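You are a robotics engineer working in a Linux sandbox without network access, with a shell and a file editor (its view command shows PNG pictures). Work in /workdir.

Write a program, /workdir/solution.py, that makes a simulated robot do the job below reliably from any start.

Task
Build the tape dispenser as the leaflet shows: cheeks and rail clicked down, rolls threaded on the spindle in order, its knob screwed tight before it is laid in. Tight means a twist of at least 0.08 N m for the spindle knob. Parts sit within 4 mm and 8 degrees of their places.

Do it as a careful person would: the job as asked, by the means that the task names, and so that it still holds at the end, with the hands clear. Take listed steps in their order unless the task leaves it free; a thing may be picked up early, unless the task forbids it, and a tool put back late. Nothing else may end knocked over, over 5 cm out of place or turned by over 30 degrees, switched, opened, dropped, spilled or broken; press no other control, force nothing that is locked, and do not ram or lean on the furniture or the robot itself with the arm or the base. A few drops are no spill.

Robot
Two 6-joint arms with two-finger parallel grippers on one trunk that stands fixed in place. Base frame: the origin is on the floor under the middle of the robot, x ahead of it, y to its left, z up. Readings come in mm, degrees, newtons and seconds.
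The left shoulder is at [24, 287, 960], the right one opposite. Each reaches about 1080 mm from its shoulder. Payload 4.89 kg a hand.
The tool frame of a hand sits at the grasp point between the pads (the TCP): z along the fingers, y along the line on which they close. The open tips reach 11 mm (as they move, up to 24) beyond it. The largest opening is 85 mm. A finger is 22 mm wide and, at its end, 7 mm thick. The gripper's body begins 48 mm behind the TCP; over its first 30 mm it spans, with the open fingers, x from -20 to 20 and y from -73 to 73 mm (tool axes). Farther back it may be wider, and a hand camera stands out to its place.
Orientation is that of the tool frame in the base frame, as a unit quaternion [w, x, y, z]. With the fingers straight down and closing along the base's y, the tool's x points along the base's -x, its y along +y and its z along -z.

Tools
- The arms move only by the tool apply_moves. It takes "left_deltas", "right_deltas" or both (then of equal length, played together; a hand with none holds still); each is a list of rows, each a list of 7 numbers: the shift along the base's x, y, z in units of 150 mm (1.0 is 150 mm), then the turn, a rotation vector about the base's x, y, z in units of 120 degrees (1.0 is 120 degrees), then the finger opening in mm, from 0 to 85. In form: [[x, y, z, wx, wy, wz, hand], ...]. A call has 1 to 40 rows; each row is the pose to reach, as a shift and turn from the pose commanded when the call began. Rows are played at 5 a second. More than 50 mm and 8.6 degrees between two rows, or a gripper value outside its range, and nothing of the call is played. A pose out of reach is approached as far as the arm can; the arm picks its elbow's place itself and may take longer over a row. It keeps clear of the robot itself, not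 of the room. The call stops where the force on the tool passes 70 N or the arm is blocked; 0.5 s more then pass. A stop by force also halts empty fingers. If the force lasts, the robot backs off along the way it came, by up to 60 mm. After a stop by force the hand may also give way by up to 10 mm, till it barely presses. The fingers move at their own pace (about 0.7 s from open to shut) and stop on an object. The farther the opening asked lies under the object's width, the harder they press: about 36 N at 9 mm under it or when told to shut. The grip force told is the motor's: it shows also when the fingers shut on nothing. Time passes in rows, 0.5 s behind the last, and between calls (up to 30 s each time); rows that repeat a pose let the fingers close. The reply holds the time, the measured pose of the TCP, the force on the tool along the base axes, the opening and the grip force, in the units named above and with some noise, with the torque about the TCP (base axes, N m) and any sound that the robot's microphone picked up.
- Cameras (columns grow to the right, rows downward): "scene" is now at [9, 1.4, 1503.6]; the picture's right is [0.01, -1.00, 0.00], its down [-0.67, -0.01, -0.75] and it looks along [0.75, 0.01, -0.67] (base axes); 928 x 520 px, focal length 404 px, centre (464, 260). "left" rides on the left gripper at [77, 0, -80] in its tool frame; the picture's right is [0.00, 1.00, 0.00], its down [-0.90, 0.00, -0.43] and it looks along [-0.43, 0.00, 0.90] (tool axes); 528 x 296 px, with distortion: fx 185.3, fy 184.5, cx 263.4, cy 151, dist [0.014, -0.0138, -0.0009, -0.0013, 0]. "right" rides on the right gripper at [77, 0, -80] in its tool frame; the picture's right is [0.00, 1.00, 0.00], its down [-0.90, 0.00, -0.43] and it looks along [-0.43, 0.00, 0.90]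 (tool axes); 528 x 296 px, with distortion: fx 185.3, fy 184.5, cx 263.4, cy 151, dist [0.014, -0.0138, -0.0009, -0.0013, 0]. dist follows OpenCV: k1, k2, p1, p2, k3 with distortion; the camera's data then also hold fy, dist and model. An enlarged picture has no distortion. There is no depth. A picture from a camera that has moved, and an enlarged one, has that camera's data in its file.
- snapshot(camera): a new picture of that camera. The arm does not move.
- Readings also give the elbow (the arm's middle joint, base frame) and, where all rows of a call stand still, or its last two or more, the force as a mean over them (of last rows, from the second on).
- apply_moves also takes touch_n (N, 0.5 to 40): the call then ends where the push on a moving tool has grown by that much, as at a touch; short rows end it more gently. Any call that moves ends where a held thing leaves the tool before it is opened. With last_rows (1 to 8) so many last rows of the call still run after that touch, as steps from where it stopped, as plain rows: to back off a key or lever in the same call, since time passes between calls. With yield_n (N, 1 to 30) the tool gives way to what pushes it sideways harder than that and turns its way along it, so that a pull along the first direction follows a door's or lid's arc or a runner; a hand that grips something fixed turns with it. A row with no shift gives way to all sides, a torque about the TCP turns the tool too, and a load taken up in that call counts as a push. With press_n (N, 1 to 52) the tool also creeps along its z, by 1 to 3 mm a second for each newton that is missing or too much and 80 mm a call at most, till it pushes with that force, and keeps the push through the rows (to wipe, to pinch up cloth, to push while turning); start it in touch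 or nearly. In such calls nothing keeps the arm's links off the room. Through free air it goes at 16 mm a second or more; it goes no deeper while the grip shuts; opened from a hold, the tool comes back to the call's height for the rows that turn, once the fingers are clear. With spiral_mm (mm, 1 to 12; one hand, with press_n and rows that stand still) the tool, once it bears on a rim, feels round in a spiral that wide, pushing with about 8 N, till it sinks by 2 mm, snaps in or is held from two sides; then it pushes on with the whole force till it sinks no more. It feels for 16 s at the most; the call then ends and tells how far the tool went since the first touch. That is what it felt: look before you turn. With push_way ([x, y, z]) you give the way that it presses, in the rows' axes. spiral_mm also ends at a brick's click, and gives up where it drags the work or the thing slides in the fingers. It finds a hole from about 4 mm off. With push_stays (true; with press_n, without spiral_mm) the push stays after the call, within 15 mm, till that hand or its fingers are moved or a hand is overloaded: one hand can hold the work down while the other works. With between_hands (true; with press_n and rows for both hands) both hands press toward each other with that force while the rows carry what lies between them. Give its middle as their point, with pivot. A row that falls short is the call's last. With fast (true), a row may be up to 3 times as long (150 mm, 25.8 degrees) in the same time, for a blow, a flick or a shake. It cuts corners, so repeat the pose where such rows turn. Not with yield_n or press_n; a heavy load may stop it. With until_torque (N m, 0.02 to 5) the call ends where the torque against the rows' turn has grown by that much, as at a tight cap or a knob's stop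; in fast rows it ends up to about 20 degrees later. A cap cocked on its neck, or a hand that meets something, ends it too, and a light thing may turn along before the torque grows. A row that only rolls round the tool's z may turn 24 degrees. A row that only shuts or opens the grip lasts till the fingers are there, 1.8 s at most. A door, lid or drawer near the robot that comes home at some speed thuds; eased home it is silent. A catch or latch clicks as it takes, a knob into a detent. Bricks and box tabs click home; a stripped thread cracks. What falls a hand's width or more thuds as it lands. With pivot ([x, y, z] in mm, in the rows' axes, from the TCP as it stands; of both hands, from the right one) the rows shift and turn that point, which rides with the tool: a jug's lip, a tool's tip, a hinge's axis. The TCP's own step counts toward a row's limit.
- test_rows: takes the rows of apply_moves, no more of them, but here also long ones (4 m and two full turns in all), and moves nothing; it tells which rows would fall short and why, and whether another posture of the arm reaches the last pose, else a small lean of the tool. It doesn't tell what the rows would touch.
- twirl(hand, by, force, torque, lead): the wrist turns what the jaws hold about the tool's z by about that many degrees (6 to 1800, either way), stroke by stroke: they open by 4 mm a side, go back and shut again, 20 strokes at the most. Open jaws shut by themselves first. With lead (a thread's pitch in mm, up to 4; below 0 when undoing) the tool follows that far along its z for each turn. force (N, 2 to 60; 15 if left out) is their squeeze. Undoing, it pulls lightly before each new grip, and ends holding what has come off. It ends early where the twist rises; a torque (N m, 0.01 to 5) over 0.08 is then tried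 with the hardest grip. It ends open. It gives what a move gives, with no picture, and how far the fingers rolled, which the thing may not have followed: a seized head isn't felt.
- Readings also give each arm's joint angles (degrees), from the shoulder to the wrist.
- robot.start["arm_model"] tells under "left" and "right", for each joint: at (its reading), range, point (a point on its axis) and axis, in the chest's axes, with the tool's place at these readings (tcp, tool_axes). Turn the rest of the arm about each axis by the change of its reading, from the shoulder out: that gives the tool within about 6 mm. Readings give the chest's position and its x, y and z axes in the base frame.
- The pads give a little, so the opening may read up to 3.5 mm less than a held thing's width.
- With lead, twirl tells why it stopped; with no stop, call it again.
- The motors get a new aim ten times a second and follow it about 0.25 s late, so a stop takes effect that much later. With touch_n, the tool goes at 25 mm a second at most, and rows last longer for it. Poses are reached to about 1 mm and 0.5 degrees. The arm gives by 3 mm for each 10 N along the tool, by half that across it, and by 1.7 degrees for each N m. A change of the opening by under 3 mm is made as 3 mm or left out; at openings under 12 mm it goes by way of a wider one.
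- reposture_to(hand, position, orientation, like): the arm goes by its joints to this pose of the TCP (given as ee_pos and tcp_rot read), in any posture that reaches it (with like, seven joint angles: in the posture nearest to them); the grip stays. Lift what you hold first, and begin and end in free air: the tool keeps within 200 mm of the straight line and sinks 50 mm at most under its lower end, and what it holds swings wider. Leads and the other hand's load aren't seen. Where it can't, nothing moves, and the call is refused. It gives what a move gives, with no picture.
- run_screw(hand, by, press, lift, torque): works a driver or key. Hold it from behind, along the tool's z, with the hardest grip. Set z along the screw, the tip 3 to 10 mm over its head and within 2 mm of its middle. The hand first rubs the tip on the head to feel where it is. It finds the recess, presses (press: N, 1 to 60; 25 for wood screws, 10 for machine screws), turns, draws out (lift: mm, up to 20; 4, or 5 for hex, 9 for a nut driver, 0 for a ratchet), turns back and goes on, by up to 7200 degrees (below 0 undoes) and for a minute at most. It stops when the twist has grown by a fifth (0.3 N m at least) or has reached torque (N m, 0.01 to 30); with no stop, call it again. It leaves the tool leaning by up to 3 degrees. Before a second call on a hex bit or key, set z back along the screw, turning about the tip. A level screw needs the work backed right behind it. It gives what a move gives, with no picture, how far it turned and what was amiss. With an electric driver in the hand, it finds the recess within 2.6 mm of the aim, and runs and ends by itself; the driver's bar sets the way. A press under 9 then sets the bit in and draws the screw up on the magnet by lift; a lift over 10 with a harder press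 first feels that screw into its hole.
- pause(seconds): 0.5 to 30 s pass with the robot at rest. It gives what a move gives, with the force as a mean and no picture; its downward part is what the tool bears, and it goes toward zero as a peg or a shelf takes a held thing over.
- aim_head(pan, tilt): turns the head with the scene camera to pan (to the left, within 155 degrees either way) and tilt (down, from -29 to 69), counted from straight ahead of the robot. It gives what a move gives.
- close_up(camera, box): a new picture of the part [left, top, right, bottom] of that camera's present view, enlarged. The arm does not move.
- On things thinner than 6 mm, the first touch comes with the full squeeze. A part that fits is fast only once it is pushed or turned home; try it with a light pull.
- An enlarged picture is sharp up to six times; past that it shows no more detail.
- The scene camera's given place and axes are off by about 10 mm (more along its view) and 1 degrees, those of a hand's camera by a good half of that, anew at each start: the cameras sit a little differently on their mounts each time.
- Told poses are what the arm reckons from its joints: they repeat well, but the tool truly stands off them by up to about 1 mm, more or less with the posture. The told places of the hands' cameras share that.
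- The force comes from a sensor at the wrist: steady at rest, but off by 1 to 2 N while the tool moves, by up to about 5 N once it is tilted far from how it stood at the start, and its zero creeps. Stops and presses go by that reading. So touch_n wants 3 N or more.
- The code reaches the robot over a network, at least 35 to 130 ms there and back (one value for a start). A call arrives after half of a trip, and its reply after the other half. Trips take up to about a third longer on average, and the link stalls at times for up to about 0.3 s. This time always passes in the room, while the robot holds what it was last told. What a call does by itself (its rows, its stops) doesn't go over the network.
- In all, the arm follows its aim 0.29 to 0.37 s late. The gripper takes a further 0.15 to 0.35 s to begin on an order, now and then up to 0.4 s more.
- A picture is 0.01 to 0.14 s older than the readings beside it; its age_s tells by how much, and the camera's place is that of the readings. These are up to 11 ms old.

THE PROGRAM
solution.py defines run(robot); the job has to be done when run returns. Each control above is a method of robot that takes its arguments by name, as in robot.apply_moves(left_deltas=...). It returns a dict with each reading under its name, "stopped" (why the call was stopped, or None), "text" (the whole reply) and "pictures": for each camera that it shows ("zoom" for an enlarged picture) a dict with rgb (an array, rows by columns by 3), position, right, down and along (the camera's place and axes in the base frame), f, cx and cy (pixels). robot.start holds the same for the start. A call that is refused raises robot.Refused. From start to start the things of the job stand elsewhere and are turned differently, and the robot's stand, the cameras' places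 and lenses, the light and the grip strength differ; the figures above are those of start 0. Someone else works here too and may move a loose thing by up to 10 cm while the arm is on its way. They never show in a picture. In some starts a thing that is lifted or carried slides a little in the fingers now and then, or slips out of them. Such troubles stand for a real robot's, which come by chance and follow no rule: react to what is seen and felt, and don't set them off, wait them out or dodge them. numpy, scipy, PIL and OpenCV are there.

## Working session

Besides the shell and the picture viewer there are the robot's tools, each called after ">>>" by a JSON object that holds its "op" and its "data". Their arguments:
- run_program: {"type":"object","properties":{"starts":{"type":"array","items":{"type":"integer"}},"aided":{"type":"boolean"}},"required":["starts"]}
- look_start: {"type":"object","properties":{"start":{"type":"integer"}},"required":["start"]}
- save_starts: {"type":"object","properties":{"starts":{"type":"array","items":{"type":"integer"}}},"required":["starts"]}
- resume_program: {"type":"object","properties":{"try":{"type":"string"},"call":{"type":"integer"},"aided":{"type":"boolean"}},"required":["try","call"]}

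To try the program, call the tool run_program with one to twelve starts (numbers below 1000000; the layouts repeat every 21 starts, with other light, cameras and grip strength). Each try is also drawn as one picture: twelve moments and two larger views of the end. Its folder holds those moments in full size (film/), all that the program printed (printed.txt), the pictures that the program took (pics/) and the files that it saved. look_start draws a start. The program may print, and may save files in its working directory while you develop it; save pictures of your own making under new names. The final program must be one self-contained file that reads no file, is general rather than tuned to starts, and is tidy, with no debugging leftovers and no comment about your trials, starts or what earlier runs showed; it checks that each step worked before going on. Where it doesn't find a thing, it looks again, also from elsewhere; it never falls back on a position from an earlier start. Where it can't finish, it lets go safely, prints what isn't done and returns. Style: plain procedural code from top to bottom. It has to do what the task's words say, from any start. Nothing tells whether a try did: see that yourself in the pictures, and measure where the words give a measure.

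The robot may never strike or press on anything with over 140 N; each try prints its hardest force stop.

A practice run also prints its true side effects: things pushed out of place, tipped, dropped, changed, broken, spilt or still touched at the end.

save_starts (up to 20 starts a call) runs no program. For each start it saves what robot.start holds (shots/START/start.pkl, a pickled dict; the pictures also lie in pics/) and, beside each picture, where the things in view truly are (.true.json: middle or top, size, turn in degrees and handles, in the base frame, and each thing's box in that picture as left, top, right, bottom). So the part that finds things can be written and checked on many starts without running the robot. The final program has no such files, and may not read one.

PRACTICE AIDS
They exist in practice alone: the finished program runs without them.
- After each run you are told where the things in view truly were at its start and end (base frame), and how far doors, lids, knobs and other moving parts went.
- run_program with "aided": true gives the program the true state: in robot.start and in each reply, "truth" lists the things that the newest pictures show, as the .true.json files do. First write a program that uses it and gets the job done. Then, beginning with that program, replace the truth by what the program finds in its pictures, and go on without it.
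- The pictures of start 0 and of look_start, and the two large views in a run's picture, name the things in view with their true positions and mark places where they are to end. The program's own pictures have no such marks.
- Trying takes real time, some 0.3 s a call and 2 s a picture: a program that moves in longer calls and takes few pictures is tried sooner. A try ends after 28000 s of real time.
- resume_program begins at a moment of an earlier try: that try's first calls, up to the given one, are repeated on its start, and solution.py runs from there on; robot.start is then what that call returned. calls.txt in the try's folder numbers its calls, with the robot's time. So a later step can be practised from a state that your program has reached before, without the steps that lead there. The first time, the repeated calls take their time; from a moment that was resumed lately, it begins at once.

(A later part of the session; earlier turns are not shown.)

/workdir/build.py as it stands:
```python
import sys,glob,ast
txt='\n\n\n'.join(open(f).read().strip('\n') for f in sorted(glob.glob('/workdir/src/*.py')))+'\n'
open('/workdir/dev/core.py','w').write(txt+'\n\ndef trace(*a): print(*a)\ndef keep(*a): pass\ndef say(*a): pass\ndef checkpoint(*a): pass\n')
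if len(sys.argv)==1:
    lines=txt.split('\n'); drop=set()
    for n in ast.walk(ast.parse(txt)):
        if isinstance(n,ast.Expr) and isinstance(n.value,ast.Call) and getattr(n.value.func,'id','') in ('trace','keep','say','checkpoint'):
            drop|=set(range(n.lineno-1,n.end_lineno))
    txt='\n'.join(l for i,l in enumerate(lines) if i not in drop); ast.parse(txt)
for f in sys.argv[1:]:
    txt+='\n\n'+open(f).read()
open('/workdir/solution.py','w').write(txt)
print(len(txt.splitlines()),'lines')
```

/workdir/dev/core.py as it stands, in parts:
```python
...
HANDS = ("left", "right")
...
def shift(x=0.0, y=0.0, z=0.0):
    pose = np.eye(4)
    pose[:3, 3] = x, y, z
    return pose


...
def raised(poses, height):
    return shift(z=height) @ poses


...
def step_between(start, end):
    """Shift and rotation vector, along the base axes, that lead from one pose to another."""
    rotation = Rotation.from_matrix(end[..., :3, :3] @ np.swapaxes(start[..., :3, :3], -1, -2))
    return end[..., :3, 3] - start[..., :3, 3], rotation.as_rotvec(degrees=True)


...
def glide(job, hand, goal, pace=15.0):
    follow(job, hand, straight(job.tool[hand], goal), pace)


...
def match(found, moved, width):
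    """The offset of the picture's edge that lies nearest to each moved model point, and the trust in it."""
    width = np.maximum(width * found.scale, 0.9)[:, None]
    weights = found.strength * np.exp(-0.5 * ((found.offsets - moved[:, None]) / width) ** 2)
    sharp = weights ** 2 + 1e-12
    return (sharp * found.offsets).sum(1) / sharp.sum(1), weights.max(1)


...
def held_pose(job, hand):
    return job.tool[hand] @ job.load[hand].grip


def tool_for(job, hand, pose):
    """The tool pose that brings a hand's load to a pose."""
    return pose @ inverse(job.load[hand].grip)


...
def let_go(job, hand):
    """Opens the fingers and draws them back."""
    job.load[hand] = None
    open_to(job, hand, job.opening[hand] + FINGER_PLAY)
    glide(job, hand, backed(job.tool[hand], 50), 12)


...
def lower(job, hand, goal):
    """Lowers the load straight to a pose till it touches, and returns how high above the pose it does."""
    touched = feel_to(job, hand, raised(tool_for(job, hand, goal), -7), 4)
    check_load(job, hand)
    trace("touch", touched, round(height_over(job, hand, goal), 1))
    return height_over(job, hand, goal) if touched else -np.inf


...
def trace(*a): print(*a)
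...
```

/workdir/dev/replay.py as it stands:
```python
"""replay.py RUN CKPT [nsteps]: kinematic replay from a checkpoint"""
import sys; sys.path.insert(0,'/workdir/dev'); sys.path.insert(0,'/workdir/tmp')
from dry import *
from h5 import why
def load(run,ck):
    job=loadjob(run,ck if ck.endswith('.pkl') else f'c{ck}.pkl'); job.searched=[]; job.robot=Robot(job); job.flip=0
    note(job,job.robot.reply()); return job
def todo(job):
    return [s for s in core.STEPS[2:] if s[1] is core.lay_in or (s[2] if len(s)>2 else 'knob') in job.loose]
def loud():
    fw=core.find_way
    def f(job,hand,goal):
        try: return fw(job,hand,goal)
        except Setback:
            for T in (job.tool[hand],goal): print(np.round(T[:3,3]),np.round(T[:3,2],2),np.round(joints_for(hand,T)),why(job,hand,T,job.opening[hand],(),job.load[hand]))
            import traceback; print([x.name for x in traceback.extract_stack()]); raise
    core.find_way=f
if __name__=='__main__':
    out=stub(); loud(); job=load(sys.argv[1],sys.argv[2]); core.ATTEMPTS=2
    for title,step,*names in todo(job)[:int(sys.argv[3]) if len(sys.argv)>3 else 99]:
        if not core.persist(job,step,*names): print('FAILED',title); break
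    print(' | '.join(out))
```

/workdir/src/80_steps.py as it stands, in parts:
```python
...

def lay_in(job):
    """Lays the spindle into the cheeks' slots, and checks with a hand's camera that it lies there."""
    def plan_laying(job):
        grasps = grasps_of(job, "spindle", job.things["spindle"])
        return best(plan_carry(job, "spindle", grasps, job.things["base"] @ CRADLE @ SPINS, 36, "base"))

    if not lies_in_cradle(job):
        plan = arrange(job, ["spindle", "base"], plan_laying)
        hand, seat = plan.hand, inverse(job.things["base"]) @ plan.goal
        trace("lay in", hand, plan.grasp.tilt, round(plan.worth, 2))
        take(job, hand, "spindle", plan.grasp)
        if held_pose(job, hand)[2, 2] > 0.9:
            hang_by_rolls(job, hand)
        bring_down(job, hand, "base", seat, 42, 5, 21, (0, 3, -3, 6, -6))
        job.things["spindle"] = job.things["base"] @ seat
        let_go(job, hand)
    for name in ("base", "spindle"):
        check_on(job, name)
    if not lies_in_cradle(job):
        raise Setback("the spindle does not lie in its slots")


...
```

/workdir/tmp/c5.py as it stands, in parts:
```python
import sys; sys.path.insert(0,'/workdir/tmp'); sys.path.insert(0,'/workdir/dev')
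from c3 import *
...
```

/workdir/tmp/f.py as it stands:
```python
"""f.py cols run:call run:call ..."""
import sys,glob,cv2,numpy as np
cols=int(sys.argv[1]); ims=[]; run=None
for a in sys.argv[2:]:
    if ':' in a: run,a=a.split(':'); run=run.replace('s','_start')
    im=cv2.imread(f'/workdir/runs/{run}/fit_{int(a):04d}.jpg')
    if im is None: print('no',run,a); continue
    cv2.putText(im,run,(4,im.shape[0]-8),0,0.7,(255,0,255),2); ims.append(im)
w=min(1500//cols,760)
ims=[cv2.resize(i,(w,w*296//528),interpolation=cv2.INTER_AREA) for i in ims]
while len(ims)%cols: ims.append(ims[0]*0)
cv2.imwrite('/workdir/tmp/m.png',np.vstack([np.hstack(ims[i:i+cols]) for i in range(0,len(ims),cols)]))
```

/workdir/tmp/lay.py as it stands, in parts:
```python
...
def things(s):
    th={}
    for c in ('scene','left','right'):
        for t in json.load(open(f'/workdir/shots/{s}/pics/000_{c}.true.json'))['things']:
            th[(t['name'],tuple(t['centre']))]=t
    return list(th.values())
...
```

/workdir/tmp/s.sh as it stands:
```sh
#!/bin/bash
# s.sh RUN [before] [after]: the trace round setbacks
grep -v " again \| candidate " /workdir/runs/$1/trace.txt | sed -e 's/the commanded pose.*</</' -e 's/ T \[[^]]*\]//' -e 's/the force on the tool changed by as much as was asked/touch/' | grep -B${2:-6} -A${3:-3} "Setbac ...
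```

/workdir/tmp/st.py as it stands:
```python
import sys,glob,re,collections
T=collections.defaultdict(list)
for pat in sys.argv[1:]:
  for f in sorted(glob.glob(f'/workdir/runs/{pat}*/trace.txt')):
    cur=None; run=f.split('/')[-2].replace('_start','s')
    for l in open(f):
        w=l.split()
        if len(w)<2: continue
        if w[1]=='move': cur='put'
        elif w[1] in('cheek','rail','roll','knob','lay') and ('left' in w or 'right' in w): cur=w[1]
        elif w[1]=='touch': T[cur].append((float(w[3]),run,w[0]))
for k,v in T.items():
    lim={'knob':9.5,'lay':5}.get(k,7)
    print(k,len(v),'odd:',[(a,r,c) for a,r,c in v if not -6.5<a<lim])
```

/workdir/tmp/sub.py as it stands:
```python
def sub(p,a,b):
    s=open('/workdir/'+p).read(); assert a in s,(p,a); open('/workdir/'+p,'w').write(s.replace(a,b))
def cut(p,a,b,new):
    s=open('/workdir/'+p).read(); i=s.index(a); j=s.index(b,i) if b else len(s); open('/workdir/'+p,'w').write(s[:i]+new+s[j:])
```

>>> {"op": "run_program", "data": {"starts": [109,203,215,228,233,240]}}

```text
start 109: the program ran to its end; ended at 1088 s after 380 calls; force stops 0; side effects: none; picture: runs/039_start109/film.png
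truly, at the start (base frame, mm): dispenser base middle [863.0, 118.0, 755.0], turned -90.0 degrees; tape spindle middle [834.0, 276.0, 809.0], turned -180.0 degrees; pink tape roll middle [875.0, -154.0, 747.0], turned 85.0 degrees; orange tape roll middle [740.0, 47.0, 747.0], turned -75.0 degrees; yellow tape roll middle [907.0, -62.0, 747.0], turned -139.0 degrees; green tape roll middle [824.0, -20.0, 747.0], turned 171.0 degrees; teal tape roll middle [796.0, -118.0, 747.0], turned 54.0 degrees; purple tape roll middle [727.0, -31.0, 747.0], turned 42.0 degrees; dispenser cheek middle [920.0, 313.0, 747.0], turned -64.0 degrees; dispenser cheek middle [695.0, 133.0, 747.0], turned 157.0 degrees; tape rail middle [697.0, 210.0, 747.0], turned 164.0 degrees; spindle knob middle [837.0, 385.0, 756.0], turned 58.0 degrees; red pen barrel middle [755.0, 450.0, 805.0], turned 180.0 degrees; blue ink cartridge middle [705.0, 550.0, 775.0], turned 180.0 degrees; peg block middle [730.0, 500.0, 759.0], turned -90.0 degrees; green pen barrel middle [755.0, 550.0, 805.0], turned 180.0 degrees
truly, at the end (base frame, mm): dispenser base middle [864.0, 118.0, 755.0], turned -90.0 degrees; tape spindle middle [875.0, 128.0, 797.0], turned 0.0 degrees; pink tape roll middle [875.0, 156.0, 796.0], turned 0.0 degrees; orange tape roll middle [875.0, 141.0, 796.0], turned 180.0 degrees; yellow tape roll middle [875.0, 124.0, 796.0], turned 179.0 degrees; green tape roll middle [875.0, 108.0, 796.0], turned -1.0 degrees; teal tape roll middle [874.0, 93.0, 796.0], turned 0.0 degrees; purple tape roll middle [875.0, 78.0, 796.0], turned 0.0 degrees; dispenser cheek middle [874.0, 177.0, 787.0], turned -90.0 degrees; dispenser cheek middle [874.0, 59.0, 787.0], turned 90.0 degrees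; tape rail middle [831.0, 118.0, 773.0], turned -90.0 degrees; spindle knob middle [874.0, 54.0, 797.0], turned 180.0 degrees
Setback: the cheek two is not where it was.
The tape dispenser is built.

start 203: the program ran to its end; ended at 1060 s after 369 calls; force stops 0; side effects: none; picture: runs/039_start203/film.png
truly, at the start (base frame, mm): dispenser base middle [900.0, 70.0, 755.0], turned -93.0 degrees; tape spindle middle [728.0, 102.0, 809.0], turned 65.0 degrees; pink tape roll middle [838.0, -81.0, 747.0], turned 173.0 degrees; orange tape roll middle [700.0, -190.0, 747.0], turned -173.0 degrees; yellow tape roll middle [918.0, -174.0, 747.0], turned -132.0 degrees; green tape roll middle [745.0, 200.0, 747.0], turned 112.0 degrees; teal tape roll middle [788.0, -164.0, 747.0], turned -166.0 degrees; purple tape roll middle [704.0, 21.0, 747.0], turned 13.0 degrees; dispenser cheek middle [722.0, -84.0, 747.0], turned 8.0 degrees; dispenser cheek middle [737.0, 288.0, 747.0], turned 61.0 degrees; tape rail middle [853.0, 309.0, 747.0], turned -28.0 degrees; spindle knob middle [788.0, 2.0, 756.0], turned -112.0 degrees; red pen barrel middle [755.0, 400.0, 805.0], turned 180.0 degrees; green ink cartridge middle [705.0, 400.0, 775.0], turned 180.0 degrees; blue pen barrel middle [755.0, 450.0, 805.0], turned 180.0 degrees; red ink cartridge middle [705.0, 450.0, 775.0], turned 180.0 degrees
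truly, at the end (base frame, mm): dispenser base middle [900.0, 69.0, 755.0], turned -93.0 degrees; tape spindle middle [910.0, 79.0, 797.0], turned 177.0 degrees; pink tape roll middle [911.0, 107.0, 796.0], turned -3.0 degrees; orange tape roll middle [911.0, 92.0, 796.0], turned -3.0 degrees; yellow tape roll middle [910.0, 77.0, 796.0], turned -3.0 degrees; green tape roll middle [909.0, 59.0, 796.0], turned 177.0 degrees; teal tape roll middle [909.0, 44.0, 796.0], turned -3.0 degrees; purple tape roll middle [908.0, 29.0, 796.0], turned 177.0 degrees; dispenser cheek middle [913.0, 128.0, 787.0], turned 87.0 degrees; dispenser cheek middle [908.0, 10.0, 787.0], turned 87.0 degrees; tape rail middle [867.0, 71.0, 773.0], turned -93.0 degrees; spindle knob middle [907.0, 5.0, 797.0], turned -3.0 degrees
Setback: the roll orange is not where it was.
The tape dispenser is built.

start 215: the program ran to its end; ended at 1071 s after 373 calls; force stops 0; side effects: none; picture: runs/039_start215/film.png
truly, at the start (base frame, mm): dispenser base middle [900.0, 59.0, 755.0], turned -88.0 degrees; tape spindle middle [722.0, 214.0, 809.0], turned 133.0 degrees; pink tape roll middle [696.0, -147.0, 747.0], turned -38.0 degrees; orange tape roll middle [844.0, -224.0, 747.0], turned 104.0 degrees; yellow tape roll middle [1018.0, -258.0, 747.0], turned 66.0 degrees; green tape roll middle [759.0, 114.0, 747.0], turned 138.0 degrees; teal tape roll middle [771.0, -250.0, 747.0], turned -106.0 degrees; purple tape roll middle [925.0, -123.0, 747.0], turned 169.0 degrees; dispenser cheek middle [786.0, -82.0, 747.0], turned -82.0 degrees; dispenser cheek middle [903.0, 290.0, 747.0], turned 69.0 degrees; tape rail middle [775.0, 37.0, 747.0], turned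 1.0 degrees; spindle knob middle [700.0, -24.0, 756.0], turned 76.0 degrees; red pen barrel middle [755.0, 350.0, 805.0], turned 180.0 degrees; green ink cartridge middle [705.0, 350.0, 775.0], turned 180.0 degrees; blue pen barrel middle [755.0, 400.0, 805.0], turned 180.0 degrees; red ink cartridge middle [705.0, 400.0, 775.0], turned 180.0 degrees
truly, at the end (base frame, mm): dispenser base middle [900.0, 59.0, 755.0], turned -88.0 degrees; tape spindle middle [909.0, 69.0, 797.0], turned 2.0 degrees; pink tape roll middle [909.0, 98.0, 796.0], turned -178.0 degrees; orange tape roll middle [909.0, 83.0, 796.0], turned 2.0 degrees; yellow tape roll middle [910.0, 65.0, 796.0], turned 2.0 degrees; green tape roll middle [910.0, 50.0, 796.0], turned 2.0 degrees; teal tape roll middle [911.0, 35.0, 796.0], turned 2.0 degrees; purple tape roll middle [911.0, 20.0, 796.0], turned 2.0 degrees; dispenser cheek middle [908.0, 119.0, 787.0], turned 92.0 degrees; dispenser cheek middle [912.0, 1.0, 787.0], turned 92.0 degrees; tape rail middle [867.0, 58.0, 773.0], turned -88.0 degrees; spindle knob middle [912.0, -4.0, 797.0], turned 2.0 degrees
Setback: the right arm was stopped: stopped in row 8 (right hand): the held thing left the tool; the commanded pose is now the measured one.
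The tape dispenser is built.

start 228: the program ran to its end; ended at 983 s after 342 calls; force stops 0; side effects: none; picture: runs/039_start228/film.png
truly, at the start (base frame, mm): dispenser base middle [658.0, 77.0, 755.0], turned -134.0 degrees; tape spindle middle [608.0, 163.0, 809.0], turned -156.0 degrees; pink tape roll middle [411.0, 21.0, 747.0], turned 149.0 degrees; orange tape roll middle [574.0, -211.0, 747.0], turned 76.0 degrees; yellow tape roll middle [464.0, -72.0, 747.0], turned -123.0 degrees; green tape roll middle [541.0, -10.0, 747.0], turned -118.0 degrees; teal tape roll middle [500.0, 144.0, 747.0], turned -130.0 degrees; purple tape roll middle [478.0, 58.0, 747.0], turned -77.0 degrees; dispenser cheek middle [644.0, 310.0, 747.0], turned 153.0 degrees; dispenser cheek middle [530.0, 244.0, 747.0], turned -119.0 degrees; tape rail middle [830.0, 319.0, 747.0], turned -126.0 degrees; spindle knob middle [778.0, 181.0, 756.0], turned -92.0 degrees; leaflet middle [789.0, -29.0, 873.0], turned -136.0 degrees; red pen barrel middle [781.0, 421.0, 805.0], turned 135.0 degrees; green ink cartridge middle [746.0, 456.0, 775.0], turned 135.0 degrees
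truly, at the end (base frame, mm): dispenser base middle [658.0, 77.0, 755.0], turned -134.0 degrees; tape spindle middle [673.0, 78.0, 797.0], turned 136.0 degrees; pink tape roll middle [693.0, 99.0, 796.0], turned 136.0 degrees; orange tape roll middle [683.0, 88.0, 796.0], turned 136.0 degrees; yellow tape roll middle [671.0, 76.0, 796.0], turned -44.0 degrees; green tape roll middle [660.0, 65.0, 796.0], turned -44.0 degrees; teal tape roll middle [649.0, 53.0, 796.0], turned -44.0 degrees; purple tape roll middle [639.0, 43.0, 796.0], turned -44.0 degrees; dispenser cheek middle [624.0, 27.0, 787.0], turned 46.0 degrees; dispenser cheek middle [706.0, 112.0, 787.0], turned -134.0 degrees; tape rail middle [634.0, 100.0, 773.0], turned 46.0 degrees; spindle knob middle [622.0, 26.0, 797.0], turned -44.0 degrees
Setback: the left arm was stopped: stopped in row 14 (left hand): the force on the tool changed by as much as was asked; the commanded pose now lies on the row's line, as far along as the tool got.
The tape dispenser is built.

start 233: the program ran to its end; ended at 1014 s after 349 calls; force stops 0; side effects: none; picture: runs/039_start233/film.png
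truly, at the start (base frame, mm): dispenser base middle [845.0, -63.0, 755.0], turned 82.0 degrees; tape spindle middle [746.0, -84.0, 809.0], turned 82.0 degrees; pink tape roll middle [1002.0, -243.0, 747.0], turned 36.0 degrees; orange tape roll middle [735.0, 34.0, 747.0], turned -97.0 degrees; yellow tape roll middle [854.0, -236.0, 747.0], turned 73.0 degrees; green tape roll middle [686.0, 137.0, 747.0], turned 40.0 degrees; teal tape roll middle [750.0, -228.0, 747.0], turned 14.0 degrees; purple tape roll middle [672.0, -213.0, 747.0], turned -109.0 degrees; dispenser cheek middle [1044.0, 265.0, 747.0], turned 72.0 degrees; dispenser cheek middle [733.0, 256.0, 747.0], turned -1.0 degrees; tape rail middle [868.0, 183.0, 747.0], turned 109.0 degrees; spindle knob middle [744.0, -157.0, 756.0], turned 40.0 degrees; red pen barrel middle [755.0, 350.0, 805.0], turned 180.0 degrees; green ink cartridge middle [705.0, 350.0, 775.0], turned -180.0 degrees; blue pen barrel middle [755.0, 400.0, 805.0], turned 180.0 degrees; red ink cartridge middle [705.0, 400.0, 775.0], turned -180.0 degrees
truly, at the end (base frame, mm): dispenser base middle [845.0, -63.0, 755.0], turned 82.0 degrees; tape spindle middle [833.0, -71.0, 797.0], turned 172.0 degrees; pink tape roll middle [829.0, -99.0, 796.0], turned 172.0 degrees; orange tape roll middle [831.0, -84.0, 796.0], turned -8.0 degrees; yellow tape roll middle [833.0, -67.0, 796.0], turned 171.0 degrees; green tape roll middle [836.0, -52.0, 796.0], turned 171.0 degrees; teal tape roll middle [838.0, -36.0, 796.0], turned 172.0 degrees; purple tape roll middle [840.0, -21.0, 796.0], turned -8.0 degrees; dispenser cheek middle [826.0, -120.0, 787.0], turned -98.0 degrees; dispenser cheek middle [844.0, -3.0, 787.0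], turned -99.0 degrees; tape rail middle [878.0, -68.0, 773.0], turned 82.0 degrees; spindle knob middle [844.0, 2.0, 797.0], turned -8.0 degrees; green ink cartridge middle [705.0, 350.0, 775.0], turned -180.0 degrees
The tape dispenser is built.

start 240: the program ran to its end; ended at 1129 s after 373 calls; force stops 0; side effects: none; picture: runs/039_start240/film.png
truly, at the start (base frame, mm): dispenser base middle [919.0, 29.0, 755.0], turned -95.0 degrees; tape spindle middle [807.0, 11.0, 809.0], turned -120.0 degrees; pink tape roll middle [686.0, -164.0, 747.0], turned 62.0 degrees; orange tape roll middle [783.0, -79.0, 747.0], turned -137.0 degrees; yellow tape roll middle [887.0, -165.0, 747.0], turned -28.0 degrees; green tape roll middle [812.0, -183.0, 747.0], turned -162.0 degrees; teal tape roll middle [674.0, 117.0, 747.0], turned 76.0 degrees; purple tape roll middle [679.0, -77.0, 747.0], turned -102.0 degrees; dispenser cheek middle [833.0, 321.0, 747.0], turned 44.0 degrees; dispenser cheek middle [765.0, 143.0, 747.0], turned -93.0 degrees; tape rail middle [877.0, 203.0, 747.0], turned 116.0 degrees; spindle knob middle [676.0, 9.0, 756.0], turned -145.0 degrees; red pen barrel middle [755.0, 400.0, 805.0], turned 180.0 degrees; blue pen barrel middle [755.0, 450.0, 805.0], turned 180.0 degrees; green ink cartridge middle [705.0, 400.0, 775.0], turned 180.0 degrees; red ink cartridge middle [705.0, 450.0, 775.0], turned 180.0 degrees
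truly, at the end (base frame, mm): dispenser base middle [919.0, 29.0, 755.0], turned -95.0 degrees; tape spindle middle [929.0, 39.0, 797.0], turned -5.0 degrees; pink tape roll middle [932.0, 67.0, 796.0], turned 175.0 degrees; orange tape roll middle [930.0, 52.0, 796.0], turned -5.0 degrees; yellow tape roll middle [929.0, 34.0, 796.0], turned 175.0 degrees; green tape roll middle [927.0, 19.0, 796.0], turned -5.0 degrees; teal tape roll middle [926.0, 4.0, 796.0], turned 175.0 degrees; purple tape roll middle [925.0, -11.0, 796.0], turned -5.0 degrees; dispenser cheek middle [923.0, -30.0, 787.0], turned -95.0 degrees; dispenser cheek middle [934.0, 87.0, 787.0], turned 85.0 degrees; tape rail middle [886.0, 32.0, 773.0], turned -95.0 degrees; spindle knob middle [923.0, -35.0, 797.0], turned -5.0 degrees
Setback: the roll orange is not where it was.
The tape dispenser is built.
```

```bash
cd /workdir && tmp/s.sh 039_start228 7 9; echo; tmp/s.sh 039_start215 7 9; python tmp/st.py 036 037 039 2>&1 | tail -30 | cut -c1-200
```

```text
60 pressed to 1.6
61 press 14 F [-3.2, -1.9, 13.6] gap 14.0 
62 press 19 F [-3.8, -2.3, 17.7] gap 14.0 heard: snap
69 look base [1.7 1.1] [0.75 0.81]
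69 ===== click cheek one down robot time 210.2 cpu 93
73 cheek two right 0 0.53
75 look cheek two [0.4 0.4] [0.75 0.8 ]
76 Setback the left arm was stopped: stopped in row 14 (left hand): touch; < mount set_on_pegs take reach_for move_in follow
82 gone cheek two
82 found cheek two [587. 241. 747.] 0.43
83 cheek two right 0 0.76
85 look cheek two [0.2 1. ] [0.65 0.8 ]
87 look cheek two [-0.1 -0.1] [0.47 0.8 ]
93 in hand cheek two left right 0.59 54.0 [-0.2  0.2  0.3  0.1]
100 in hand cheek two right 0.64 14.0 [1.2 1.2 0.3 0. ]
101 look base [-0.2  0.2] [0.77 0.8 ]
105 in hand cheek two left 0.62 14.0 [ 0.1 -0.3 -0.4  0. ]

234 in hand roll green left 0.68 43.5 [ 0.3  0.5 -1.2 -0.2]
235 look spindle [-0.2  0.9] [0.78 0.8 ]
239 touch True 1.4
241 ===== thread roll green on robot time 602.9 cpu 111
245 roll teal right 30 0.9
247 look roll teal [-0.1 -0.1] [0.8 0.8]
249 look roll teal [ 0.5 -0.4] [0.79 0.8 ]
252 Setback the right arm was stopped: stopped in row 8 (right hand): the held thing left the tool; < thread_roll bring_down hover_over travel follow
264 found roll teal [ 759. -171.  740.] 0.41
265 roll teal left 38 1.16
267 look roll teal [-2.7 -0.1] [0.8  0.82]
269 look roll teal [-0.6  0.7] [0.8 0.8]
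273 in hand roll teal left 0.5 44.2 [ 0.1  0.6 -0.4  0.2]
274 look spindle [-1.9  1. ] [0.81 0.81]
278 in hand roll teal right 0.62 44.2 [ 0.2 -0.9  0.8 -0.1]
278 aside [1.1 0.4 0. ] [ 0.  -1.  -0.7] -0.5
282 touch True 0.1
cheek 37 odd: [(10.6, '036s23', '60'), (9.4, '036s32', '59'), (9.9, '036s32', '96'), (11.2, '036s35', '60'), (11.1, '036s35', '99'), (11.5, '036s36', '60'), (12.2, '036s36', '96'), (10.3, '036s37', '8
rail 17 odd: [(7.7, '036s23', '148'), (8.4, '036s32', '136'), (9.9, '036s35', '139'), (9.7, '036s36', '138'), (8.8, '036s37', '162'), (9.1, '037s106', '138'), (10.3, '037s117', '152'), (8.4, '037s122'
roll 102 odd: [(15.7, '036s39', '160')]
knob 17 odd: []
lay 17 odd: [(12.4, '039s233', '339')]
put 7 odd: []
```

```bash
cd /workdir && cat > tmp/p1.py <<'E'
import sys; sys.path.insert(0,'/workdir/tmp')
from sub import *
S='src/80_steps.py'
sub(S,'''def lay_in(job):
''','''def centre_rolls(job, hand):
    """The rolls have slid toward the knob, so the spindle is set a little the other way in its slots."""
    goal = shift(*-1.2 * job.things["base"][:3, 0]) @ held_pose(job, hand)
    glide(job, hand, tool_for(job, hand, raised(goal, 6)), 4)
    lower(job, hand, goal)


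def lay_in(job):
''')
sub(S,'''        job.things["spindle"] = job.things["base"] @ seat
        let_go(job, hand)''','''        centre_rolls(job, hand)
        job.things["spindle"] = job.things["base"] @ seat
        let_go(job, hand)''')
E
python tmp/p1.py && python build.py exp/dump.py && cat > tmp/rel.py <<'E'
"""rel.py < text of run_program: places in the base's frame"""
import sys,re,numpy as np
for line in sys.stdin:
    if 'at the end' not in line: continue
    it=re.findall(r'([a-z ]+) middle \[([^\]]*)\], turned (\S+)',line); b=[x for x in it if 'dispenser base' in x[0]][0]
    c=np.array(eval(b[1])); a=np.radians(float(b[2])); R=np.array([[np.cos(a),-np.sin(a),0],[np.sin(a),np.cos(a),0],[0,0,1]])
    print(' | '.join(f"{n.split()[0 if 'roll' in n else -1]} {((np.array(eval(p))-c)@R)[:2].round(1)}" for n,p,_ in it if 'roll' in n or 'spindle' in n))
E
```

```text
2485 lines
```

>>> {"op": "run_program", "data": {"starts": [301,302,304,305,307,309]}}

```text
start 301: the program ran to its end; ended at 1032 s after 358 calls; force stops 0; side effects: none; picture: runs/040_start301/film.png
truly, at the start (base frame, mm): dispenser base middle [905.0, -117.0, 755.0], turned -93.0 degrees; tape spindle middle [781.0, -301.0, 809.0], turned 154.0 degrees; pink tape roll middle [730.0, -186.0, 747.0], turned -121.0 degrees; orange tape roll middle [780.0, -91.0, 747.0], turned 145.0 degrees; yellow tape roll middle [903.0, -283.0, 747.0], turned -4.0 degrees; green tape roll middle [854.0, -352.0, 747.0], turned 108.0 degrees; teal tape roll middle [812.0, -181.0, 747.0], turned 96.0 degrees; purple tape roll middle [802.0, 41.0, 747.0], turned -31.0 degrees; dispenser cheek middle [713.0, 23.0, 747.0], turned -73.0 degrees; dispenser cheek middle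 [790.0, 138.0, 747.0], turned 139.0 degrees; tape rail middle [893.0, 103.0, 747.0], turned -29.0 degrees; spindle knob middle [979.0, 189.0, 756.0], turned 100.0 degrees; red pen barrel middle [755.0, 250.0, 805.0], turned 180.0 degrees; green ink cartridge middle [705.0, 250.0, 775.0], turned 180.0 degrees; blue pen barrel middle [755.0, 300.0, 805.0], turned 180.0 degrees; red ink cartridge middle [705.0, 300.0, 775.0], turned 180.0 degrees
truly, at the end (base frame, mm): dispenser base middle [905.0, -117.0, 755.0], turned -93.0 degrees; tape spindle middle [915.0, -106.0, 797.0], turned -3.0 degrees; pink tape roll middle [916.0, -78.0, 796.0], turned -3.0 degrees; orange tape roll middle [915.0, -93.0, 796.0], turned -3.0 degrees; yellow tape roll middle [915.0, -111.0, 796.0], turned 177.0 degrees; green tape roll middle [914.0, -126.0, 796.0], turned -3.0 degrees; teal tape roll middle [913.0, -141.0, 796.0], turned 177.0 degrees; purple tape roll middle [913.0, -156.0, 796.0], turned 177.0 degrees; dispenser cheek middle [912.0, -176.0, 787.0], turned 87.0 degrees; dispenser cheek middle [918.0, -58.0, 787.0], turned 87.0 degrees; tape rail middle [872.0, -115.0, 773.0], turned -93.0 degrees; spindle knob middle [912.0, -180.0, 797.0], turned -3.0 degrees; blue ink cartridge middle [705.0, 350.0, 775.0], turned 180.0 degrees
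The tape dispenser is built.

start 302: the program ran to its end; ended at 1402 s after 503 calls; force stops 0; side effects: none; picture: runs/040_start302/film.png
truly, at the start (base frame, mm): dispenser base middle [920.0, -77.0, 755.0], turned -87.0 degrees; tape spindle middle [681.0, -278.0, 809.0], turned 89.0 degrees; pink tape roll middle [812.0, -335.0, 747.0], turned 89.0 degrees; orange tape roll middle [701.0, -351.0, 747.0], turned 152.0 degrees; yellow tape roll middle [774.0, -133.0, 747.0], turned -83.0 degrees; green tape roll middle [769.0, -242.0, 747.0], turned -19.0 degrees; teal tape roll middle [785.0, -62.0, 747.0], turned 60.0 degrees; purple tape roll middle [910.0, -307.0, 747.0], turned -178.0 degrees; dispenser cheek middle [782.0, 30.0, 747.0], turned -173.0 degrees; dispenser cheek middle [893.0, 228.0, 747.0], turned 179.0 degrees; tape rail middle [915.0, 92.0, 747.0], turned -112.0 degrees; spindle knob middle [688.0, 4.0, 756.0], turned 41.0 degrees; green ink cartridge middle [705.0, 250.0, 775.0], turned -180.0 degrees; red pen barrel middle [755.0, 250.0, 805.0], turned 180.0 degrees; red ink cartridge middle [705.0, 300.0, 775.0], turned -180.0 degrees; blue pen barrel middle [755.0, 300.0, 805.0], turned 180.0 degrees
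truly, at the end (base frame, mm): dispenser base middle [918.0, -77.0, 755.0], turned -87.0 degrees; tape spindle middle [927.0, -65.0, 797.0], turned 3.0 degrees; pink tape roll middle [926.0, -37.0, 797.0], turned 3.0 degrees; orange tape roll middle [927.0, -52.0, 796.0], turned -177.0 degrees; yellow tape roll middle [928.0, -68.0, 796.0], turned -177.0 degrees; green tape roll middle [928.0, -83.0, 796.0], turned 3.0 degrees; teal tape roll middle [929.0, -100.0, 796.0], turned 3.0 degrees; purple tape roll middle [930.0, -115.0, 796.0], turned -177.0 degrees; dispenser cheek middle [931.0, -135.0, 787.0], turned 93.0 degrees; dispenser cheek middle [926.0, -18.0, 787.0], turned 93.0 degrees; tape rail middle [885.0, -79.0, 773.0], turned -87.0 degrees; spindle knob middle [931.0, -139.0, 797.0], turned 3.0 degrees; blue ink cartridge middle [705.0, 350.0, 775.0], turned -180.0 degrees
Setback: the roll pink is not where it was.
Setback: the roll pink does not go into its place.
Setback: the roll orange is not where it was.
Setback: the roll orange is nowhere to be seen.
The tape dispenser is built.

start 304: the program ran to its end; ended at 1137 s after 413 calls; force stops 0; side effects: none; picture: runs/040_start304/film.png
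truly, at the start (base frame, mm): dispenser base middle [864.0, 41.0, 755.0], turned 166.0 degrees; tape spindle middle [700.0, -244.0, 809.0], turned -19.0 degrees; pink tape roll middle [776.0, -248.0, 747.0], turned 81.0 degrees; orange tape roll middle [777.0, -76.0, 747.0], turned 163.0 degrees; yellow tape roll middle [936.0, -232.0, 747.0], turned -74.0 degrees; green tape roll middle [853.0, -215.0, 747.0], turned -14.0 degrees; teal tape roll middle [931.0, -82.0, 747.0], turned 89.0 degrees; purple tape roll middle [694.0, -39.0, 747.0], turned -144.0 degrees; dispenser cheek middle [679.0, 59.0, 747.0], turned -146.0 degrees; dispenser cheek middle [953.0, 274.0, 747.0], turned -124.0 degrees; tape rail middle [732.0, 186.0, 747.0], turned 66.0 degrees; spindle knob middle [709.0, -141.0, 756.0], turned 15.0 degrees; red pen barrel middle [755.0, 350.0, 805.0], turned 180.0 degrees; blue pen barrel middle [755.0, 400.0, 805.0], turned 180.0 degrees; green ink cartridge middle [705.0, 350.0, 775.0], turned 180.0 degrees; green pen barrel middle [755.0, 450.0, 805.0], turned 180.0 degrees
truly, at the end (base frame, mm): dispenser base middle [864.0, 41.0, 755.0], turned 167.0 degrees; tape spindle middle [873.0, 30.0, 797.0], turned 77.0 degrees; pink tape roll middle [901.0, 23.0, 796.0], turned 77.0 degrees; orange tape roll middle [886.0, 27.0, 796.0], turned -103.0 degrees; yellow tape roll middle [871.0, 30.0, 796.0], turned -103.0 degrees; green tape roll middle [854.0, 34.0, 796.0], turned 77.0 degrees; teal tape roll middle [840.0, 38.0, 796.0], turned 76.0 degrees; purple tape roll middle [825.0, 41.0, 796.0], turned -103.0 degrees; dispenser cheek middle [805.0, 45.0, 787.0], turned -13.0 degrees; dispenser cheek middle [919.0, 18.0, 787.0], turned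 -13.0 degrees; tape rail middle [872.0, 74.0, 773.0], turned 167.0 degrees; spindle knob middle [802.0, 47.0, 797.0], turned 77.0 degrees; green ink cartridge middle [705.0, 350.0, 775.0], turned 180.0 degrees
Setback: the fingers closed to 40 mm at the roll orange.
The tape dispenser is built.

start 305: the program ran to its end; ended at 1017 s after 366 calls; force stops 0; side effects: none; picture: runs/040_start305/film.png
truly, at the start (base frame, mm): dispenser base middle [899.0, -15.0, 755.0], turned -101.0 degrees; tape spindle middle [775.0, -110.0, 809.0], turned -101.0 degrees; pink tape roll middle [713.0, -14.0, 747.0], turned -58.0 degrees; orange tape roll middle [913.0, -183.0, 747.0], turned -11.0 degrees; yellow tape roll middle [936.0, -271.0, 747.0], turned -153.0 degrees; green tape roll middle [797.0, -215.0, 747.0], turned 155.0 degrees; teal tape roll middle [831.0, -291.0, 747.0], turned 123.0 degrees; purple tape roll middle [682.0, -249.0, 747.0], turned 83.0 degrees; dispenser cheek middle [837.0, 154.0, 747.0], turned -153.0 degrees; dispenser cheek middle [931.0, 232.0, 747.0], turned 69.0 degrees; tape rail middle [685.0, 84.0, 747.0], turned -56.0 degrees; spindle knob middle [787.0, 77.0, 756.0], turned -1.0 degrees; red pen barrel middle [755.0, 300.0, 805.0], turned 180.0 degrees; green ink cartridge middle [705.0, 300.0, 775.0], turned 180.0 degrees; blue pen barrel middle [755.0, 350.0, 805.0], turned 180.0 degrees; red ink cartridge middle [705.0, 350.0, 775.0], turned 180.0 degrees
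truly, at the end (base frame, mm): dispenser base middle [898.0, -15.0, 755.0], turned -101.0 degrees; tape spindle middle [910.0, -6.0, 797.0], turned -11.0 degrees; pink tape roll middle [915.0, 22.0, 796.0], turned -10.0 degrees; orange tape roll middle [913.0, 7.0, 796.0], turned 169.0 degrees; yellow tape roll middle [910.0, -10.0, 796.0], turned -11.0 degrees; green tape roll middle [907.0, -25.0, 796.0], turned -11.0 degrees; teal tape roll middle [904.0, -40.0, 796.0], turned -11.0 degrees; purple tape roll middle [901.0, -55.0, 796.0], turned 169.0 degrees; dispenser cheek middle [919.0, 41.0, 787.0], turned 79.0 degrees; dispenser cheek middle [897.0, -75.0, 787.0], turned 79.0 degrees; tape rail middle [866.0, -9.0, 773.0], turned -101.0 degrees; spindle knob middle [897.0, -78.0, 797.0], turned 169.0 degrees; red ink cartridge middle [705.0, 350.0, 775.0], turned 180.0 degrees
Setback: the roll teal is not where it was.
The tape dispenser is built.

start 307: the program ran to its end; ended at 1082 s after 383 calls; force stops 0; side effects: none; picture: runs/040_start307/film.png
truly, at the start (base frame, mm): dispenser base middle [636.0, 66.0, 755.0], turned 46.0 degrees; tape spindle middle [450.0, 129.0, 809.0], turned 138.0 degrees; pink tape roll middle [517.0, -110.0, 747.0], turned -50.0 degrees; orange tape roll middle [366.0, -72.0, 747.0], turned 88.0 degrees; yellow tape roll middle [408.0, -140.0, 747.0], turned 48.0 degrees; green tape roll middle [320.0, -13.0, 747.0], turned -156.0 degrees; teal tape roll middle [536.0, -228.0, 747.0], turned 60.0 degrees; purple tape roll middle [788.0, 173.0, 747.0], turned -16.0 degrees; dispenser cheek middle [470.0, 37.0, 747.0], turned -145.0 degrees; dispenser cheek middle [571.0, 223.0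, 747.0], turned 127.0 degrees; tape rail middle [670.0, 236.0, 747.0], turned 45.0 degrees; spindle knob middle [441.0, -42.0, 756.0], turned -135.0 degrees; leaflet middle [768.0, -97.0, 873.0], turned -135.0 degrees; red pen barrel middle [781.0, 350.0, 805.0], turned 135.0 degrees; green ink cartridge middle [746.0, 385.0, 775.0], turned 135.0 degrees; blue pen barrel middle [817.0, 385.0, 805.0], turned 135.0 degrees
truly, at the end (base frame, mm): dispenser base middle [637.0, 66.0, 755.0], turned 46.0 degrees; tape spindle middle [622.0, 64.0, 797.0], turned -44.0 degrees; pink tape roll middle [602.0, 44.0, 796.0], turned 136.0 degrees; orange tape roll middle [612.0, 54.0, 796.0], turned -44.0 degrees; yellow tape roll middle [624.0, 67.0, 796.0], turned 135.0 degrees; green tape roll middle [635.0, 78.0, 796.0], turned -44.0 degrees; teal tape roll middle [646.0, 88.0, 796.0], turned -44.0 degrees; purple tape roll middle [656.0, 99.0, 796.0], turned 136.0 degrees; dispenser cheek middle [588.0, 30.0, 787.0], turned -134.0 degrees; dispenser cheek middle [671.0, 115.0, 787.0], turned -135.0 degrees; tape rail middle [660.0, 43.0, 773.0], turned 46.0 degrees; spindle knob middle [673.0, 116.0, 797.0], turned 136.0 degrees
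Setback: the roll pink is not where it was.
The tape dispenser is built.

start 309: the program ran to its end; ended at 1045 s after 360 calls; force stops 0; side effects: none; picture: runs/040_start309/film.png
truly, at the start (base frame, mm): dispenser base middle [900.0, 60.0, 755.0], turned -90.0 degrees; tape spindle middle [812.0, 258.0, 809.0], turned -103.0 degrees; pink tape roll middle [839.0, -184.0, 747.0], turned 66.0 degrees; orange tape roll middle [683.0, -39.0, 747.0], turned 90.0 degrees; yellow tape roll middle [780.0, -106.0, 747.0], turned -140.0 degrees; green tape roll middle [753.0, -185.0, 747.0], turned -134.0 degrees; teal tape roll middle [796.0, -19.0, 747.0], turned -39.0 degrees; purple tape roll middle [909.0, -106.0, 747.0], turned -58.0 degrees; dispenser cheek middle [923.0, 243.0, 747.0], turned -146.0 degrees; dispenser cheek middle [839.0, 353.0, 747.0], turned 122.0 degrees; tape rail middle [934.0, 348.0, 747.0], turned -111.0 degrees; spindle knob middle [782.0, 88.0, 756.0], turned -48.0 degrees; green ink cartridge middle [705.0, 400.0, 775.0], turned 180.0 degrees; red pen barrel middle [755.0, 400.0, 805.0], turned 180.0 degrees; red ink cartridge middle [705.0, 450.0, 775.0], turned 180.0 degrees; blue pen barrel middle [755.0, 450.0, 805.0], turned 180.0 degrees
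truly, at the end (base frame, mm): dispenser base middle [901.0, 60.0, 755.0], turned -90.0 degrees; tape spindle middle [911.0, 71.0, 797.0], turned 0.0 degrees; pink tape roll middle [911.0, 100.0, 796.0], turned 0.0 degrees; orange tape roll middle [911.0, 85.0, 796.0], turned 0.0 degrees; yellow tape roll middle [911.0, 67.0, 796.0], turned 0.0 degrees; green tape roll middle [911.0, 52.0, 796.0], turned -161.0 degrees; teal tape roll middle [910.0, 37.0, 796.0], turned 179.0 degrees; purple tape roll middle [911.0, 22.0, 796.0], turned 180.0 degrees; dispenser cheek middle [910.0, 1.0, 787.0], turned 90.0 degrees; dispenser cheek middle [911.0, 119.0, 787.0], turned 90.0 degrees; tape rail middle [868.0, 60.0, 773.0], turned -90.0 degrees; spindle knob middle [911.0, -2.0, 797.0], turned 180.0 degrees
Setback: the left arm was stopped: stopped in row 10 (left hand): the held thing left the tool; the commanded pose is now the measured one.
The tape dispenser is built.
```

```bash
cd /workdir && grep -v " candidate " runs/040_start302/trace.txt | sed -e 's/ T \[[^]]*\]//' | awk '$1>=140 && $1<=345' | grep -v "again.*scene" | cut -c1-150; echo; tmp/s.sh 040_start304 6 7
```

```text
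140 press 17 F [-3.8, -0.4, 15.9] gap 14.1 
141 press 21 F [-5.5, 0.3, 20.8] gap 14.1 
148 again base left 0.49 0.34
148 look base [-1.  -0.7] [0.41 0.8 ]
155 press 30 F [-7.4, -3.8, 30.1] gap 0.0 heard: snap
160 ===== click rail down robot time 415.0 cpu 79
164 roll pink right 30 0.93
167 again roll pink right 0.25 0.01
167 Setback the roll pink is not where it was < thread_roll take reach_for look_again find_in
183 found roll pink [ 814. -335.  740.] 0.46
184 roll pink right -30 1.18
186 again roll pink right 0.43 0.28
186 look roll pink [ 2.  -0.8] [0.51 0.8 ]
188 again roll pink right 0.42 0.29
188 look roll pink [ 3.7 -2.3] [0.3  0.83]
193 in hand roll pink right 0.47 44.1 [-1.3 -3.9 -0.6  0.3]
194 again spindle right 0.4 0.29
194 look spindle [ 4.8 -0.9] [0.81 0.89]
197 again spindle left 0.46 0.26
198 in hand roll pink left 0.37 44.1 [ 0.4  1.3 -1.4  1.4]
198 aside [-3.2 -3.1  0. ] [1.4 2.8 0.9] -0.67
202 touch True 93.7
205 in hand roll pink right 0.45 44.1 [ 1.9  0.3  0.3 -8.8]
206 again spindle right 0.33 0.25
206 look spindle [ 2.  -0.3] [0.53 0.8 ]
209 again spindle left 0.42 0.26
210 in hand roll pink left 0.32 44.1 [ 1.1  1.5 -4.   0.8]
210 aside [-3.4 -3.9  0. ] [1.  2.  3.2] -0.67
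214 touch True 94.3
217 in hand roll pink right 0.38 44.1 [ 4.2 -0.6  0.6 -4.2]
218 again spindle right 0.42 0.29
218 look spindle [-0.  -0.8] [0.68 0.8 ]
221 again spindle left 0.47 0.33
222 in hand roll pink left 0.42 44.1 [ 5.1  5.6 -4.1 -3.5]
222 aside [-5.5  1.6  0. ] [-2.4 -4.7  2.1] -0.67
226 touch True 94.0
227 Setback the roll pink does not go into its place < thread_roll bring_down
231 in hand roll pink right 0.56 44.1 [-3.5 -0.1  2.   4.9]
233 touch True 0.7
239 roll pink right -45 1.45
241 again roll pink right 0.43 0.28
241 look roll pink [-0.8 -5.2] [0.45 0.92]
243 again roll pink right 0.52 0.35
243 look roll pink [10.4 -1.5] [0.03 0.81]
247 in hand roll pink right 0.63 42.4 [-0.5 -4.  -1.5  1. ]
248 again spindle right 0.39 0.16
248 look spindle [-0.  -5.8] [0.83 0.94]
252 touch True 1.5
254 ===== thread roll pink on robot time 623.9 cpu 113
258 roll orange right 30 0.94
261 again roll orange right 0.43 0.07
261 look roll orange [-0.9  1.6] [0.8 0.8]
263 again roll orange right 0.33 0.02
263 Setback the roll orange is not where it was < thread_roll take reach_for look_again find_in
313 found roll orange False 0.41
313 Setback the roll orange is nowhere to be seen < thread_roll arrange
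322 found roll orange [ 699. -349.  740.] 0.41
323 roll orange right -30 1.47
325 again roll orange right 0.48 0.2
325 look roll orange [ 1.7 -5.8] [0.8  0.94]
327 again roll orange right 0.51 0.28
327 look roll orange [ 3.2 -2.2] [0.29 0.82]
332 in hand roll orange right 0.52 44.1 [-0.6 -4.8 -0.1  1.4]
333 again spindle right 0.36 0.25
333 look spindle [10.4 -0.8] [0.99 0.99]
336 again spindle left 0.23 0.08
340 touch True 0.5
342 ===== thread roll orange on robot time 890.8 cpu 198

165 look spindle [-0.1  0.2] [0.57 0.8 ]
169 touch True -2.8
171 ===== thread roll pink on robot time 457.7 cpu 94
175 roll orange right 30 0.92
178 look roll orange [-0.7  0.2] [0.8 0.8]
180 look roll orange [15.2 10.6] [1. 1.]
183 Setback the fingers closed to 40 mm at the roll orange < thread_roll take grip shut_on
189 gone roll orange
189 found roll orange [ 794. -135.  740.] 0.3
190 roll orange right -30 1.19
192 look roll orange [ 0.4 -0.1] [0.47 0.8 ]
194 look roll orange [ 0.8 -0. ] [0.19 0.8 ]
198 in hand roll orange right 0.67 43.5 [-0.6  1.3 -0.6 -0. ]
199 look spindle [-0.4  0.4] [0.74 0.8 ]
```

```bash
cd /workdir && sed -n 1,140p runs/040_start302/trace.txt | awk '$1<=26' | cut -c1-60 | paste - - - - | column -t -s $'\t' | cut -c1-200; cat > tmp/d3.py <<'E'
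import sys,glob,pickle,os; sys.path.insert(0,'/workdir/dev')
from replay import *
for d in sorted(glob.glob('/workdir/runs/0[34][0-9]_*')):
    cs=sorted(glob.glob(d+'/c*.pkl'),key=lambda f:int(os.path.basename(f)[1:-4]))
    if not cs or d.split('/')[-1]<'033': continue
    j=pickle.load(open(cs[0],'rb'))
    ih={h:[] for h in HANDS}
    import re
    for l in open(d+'/trace.txt'):
        m=re.match(r'\d+ in hand (roll \w+|knob|cheek \w+|rail) (left|right) [\d.]+ [\d.]+ \[\s*(\S+)\s+(\S+)',l)
        if m: ih[m[2]].append(float(m[4]))
    print(d.split('/')[-1],*[np.round(np.concatenate(step_between(np.eye(4),j.mounts[c])),1).tolist() for c in ('left','right')],*[round(np.median(v),1) if v else None for v in ih.values()])
E
python tmp/d3.py; python tmp/f.py 3 040s302:167 186 188 193 194 263 327 332 333
```

```text
033_start10 [-0.9, -1.7, -1.3, -0.2, -0.3, -1.0] [-0.4, 9.3, 6.9, 0.1, 0.2, 0.1] 0.4 -1.7
033_start11 [-1.8, 5.9, -7.6, 0.5, -0.1, -0.3] [-6.2, -1.4, -2.0, 0.2, 0.3, -0.1] -0.2 None
033_start3 [-3.0, 0.8, -0.8, -0.3, 0.1, -0.3] [-2.1, 3.9, -1.8, -0.2, -0.2, 0.2] 0.2 -0.3
033_start5 [-0.8, -2.8, -6.5, -0.6, -0.3, -0.2] [-5.1, -1.7, 6.7, -0.8, -0.3, -0.3] 0.5 0.6
033_start7 [-1.3, -1.1, -7.8, -0.2, -0.5, 0.2] [5.2, 2.8, -0.4, 0.3, 0.2, -0.1] None 0.8
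033_start9 [-6.6, -1.7, -9.7, -0.1, -0.0, -0.6] [1.5, 0.4, -5.9, -0.2, 0.0, 0.4] -0.2 0.7
034_start0 [-3.3, 2.6, -2.7, 0.0, 0.7, -0.5] [3.4, -1.8, 1.4, -0.0, 0.7, 0.1] 0.6 -0.2
034_start13 [6.1, 0.5, -0.6, -0.4, -0.2, -0.5] [4.9, 1.0, 8.1, 0.2, 0.2, -0.3] -0.1 -0.1
034_start2 [-0.1, 4.5, -0.3, -0.4, -0.4, 0.8] [-0.2, 7.9, -0.5, 0.0, -0.3, -0.6] -0.3 0.2
034_start6 [-6.1, 1.6, -3.2, 0.1, 0.4, 0.2] [1.7, -3.7, -8.6, -0.7, -0.5, 0.2] -0.4 -0.9
034_start7 [-1.4, -0.2, -9.0, -0.1, -0.5, 0.4] [5.3, 3.2, -0.1, 0.4, 0.0, 0.1] -0.2 -0.4
034_start8 [2.3, 2.1, -14.4, 1.0, 0.1, 0.2] [5.6, -4.1, 0.2, 0.1, -0.3, 0.3] 0.2 0.2
035_start2 [-0.1, 4.5, -0.3, -0.4, -0.4, 0.8] [-0.2, 7.9, -0.5, 0.0, -0.3, -0.6] None -0.2
036_start23 [3.9, -1.8, 5.0, -0.6, 0.1, -0.3] [-1.3, 2.7, 7.4, -0.1, 0.1, -0.6] 0.0 0.7
036_start32 [0.6, 1.7, -8.1, 0.0, -0.0, 0.1] [-0.4, -1.7, 0.4, 0.0, -0.2, 0.9] None 0.6
036_start35 [2.3, 0.8, -12.0, -0.1, -0.1, 0.7] [3.3, -3.4, -5.2, 0.2, -0.5, -0.1] -0.2 0.8
036_start36 [0.4, 0.7, -12.1, -0.1, -0.1, 0.2] [-3.1, 3.9, -8.2, -0.2, -0.3, 0.6] 0.4 -0.0
036_start37 [0.1, 4.5, 0.6, -0.1, -0.3, -0.1] [-0.7, 4.6, 8.3, -0.3, 0.3, -0.1] -0.4 0.0
036_start39 [-1.2, 0.2, -0.3, 0.0, -0.3, 0.2] [5.0, 3.0, 4.1, -0.1, -0.2, 0.5] 0.5 0.4
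037_start106 [-1.5, -5.6, -1.5, 0.0, -0.0, -0.0] [5.8, 2.6, -2.3, 0.1, 0.1, -0.1] -0.9 -0.4
037_start109 [2.0, 0.5, -0.1, -0.2, 0.3, -0.3] [-4.1, 0.4, -13.7, -0.1, -0.8, 0.1] -0.2 -0.9
037_start117 [-1.1, 5.8, 2.0, 0.2, 0.2, -0.2] [-1.9, -5.4, -5.0, -0.6, -0.0, -0.3] 0.2 -0.4
037_start122 [0.1, -1.6, 3.9, -1.0, -0.4, 0.2] [1.6, 4.3, -7.9, 0.3, -0.3, 0.4] 0.1 0.6
037_start124 [0.1, 3.2, -7.6, -0.2, -0.1, 0.4] [-3.2, -4.7, -18.7, -0.9, 0.4, -0.8] 0.7 0.0
037_start37 [0.0, 4.5, 0.5, -0.1, -0.3, -0.1] [-0.7, 4.5, 8.1, -0.4, 0.3, -0.1] -0.3 -0.0
038_start109 [2.0, 0.5, -0.1, -0.2, 0.3, -0.3] [-4.1, 0.4, -13.7, -0.1, -0.8, 0.1] -0.6 -1.1
039_start109 [2.3, 0.8, -0.4, -0.2, 0.2, -0.2] [-3.8, 0.7, -13.8, -0.0, -0.9, 0.1] -0.1 -0.4
039_start203 [4.0, 2.5, -1.4, -0.1, -0.0, -0.0] [8.6, 3.5, 1.7, -0.0, 0.2, -0.4] 0.5 0.6
039_start215 [3.6, 6.8, -4.5, -0.2, 0.3, -0.9] [-1.1, -6.8, 3.5, 0.0, 0.2, 0.2] 0.0 0.0
039_start228 [1.5, 6.2, -9.6, -1.1, -0.1, 0.1] [5.9, -0.2, 1.0, -0.2, -0.0, 0.1] -0.1 1.1
039_start233 [3.0, 4.8, 0.5, 0.3, -0.4, 0.4] [-6.2, 0.2, -11.8, -0.3, 0.0, -0.3] 0.3 0.0
039_start240 [-3.0, 0.0, 3.1, 0.3, 0.2, 0.3] [5.0, 6.0, 8.0, -0.1, 0.4, -0.1] 0.3 -0.6
040_start301 [-2.7, 3.2, 0.1, -0.3, 0.4, -0.3] [-0.1, 2.1, -8.7, 0.4, 0.4, 0.1] 0.0 -0.6
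040_start302 [4.4, 0.8, -12.3, -0.7, -0.3, -0.0] [-6.6, 5.8, 1.8, 1.1, 0.3, 0.9] 1.4 -4.0
040_start304 [5.3, 2.5, 8.2, 0.0, 0.2, -0.4] [2.2, -0.8, 7.1, -0.3, -0.0, 0.5] 0.7 0.7
040_start305 [-1.1, -0.3, 0.1, -0.8, 0.3, -0.4] [2.6, -0.9, -7.2, -0.5, -0.3, -0.5] 0.3 -0.3
040_start307 [5.3, 0.8, -5.3, -0.7, -0.2, 0.0] [-0.1, 7.8, -10.5, -0.0, -0.4, 0.1] 0.0 -0.1
040_start309 [-6.4, -0.8, -17.2, 0.3, 0.4, 0.8] [1.3, 0.5, -8.3, 0.3, -0.1, -0.5] 0.4 0.4bash: column: command not found
```

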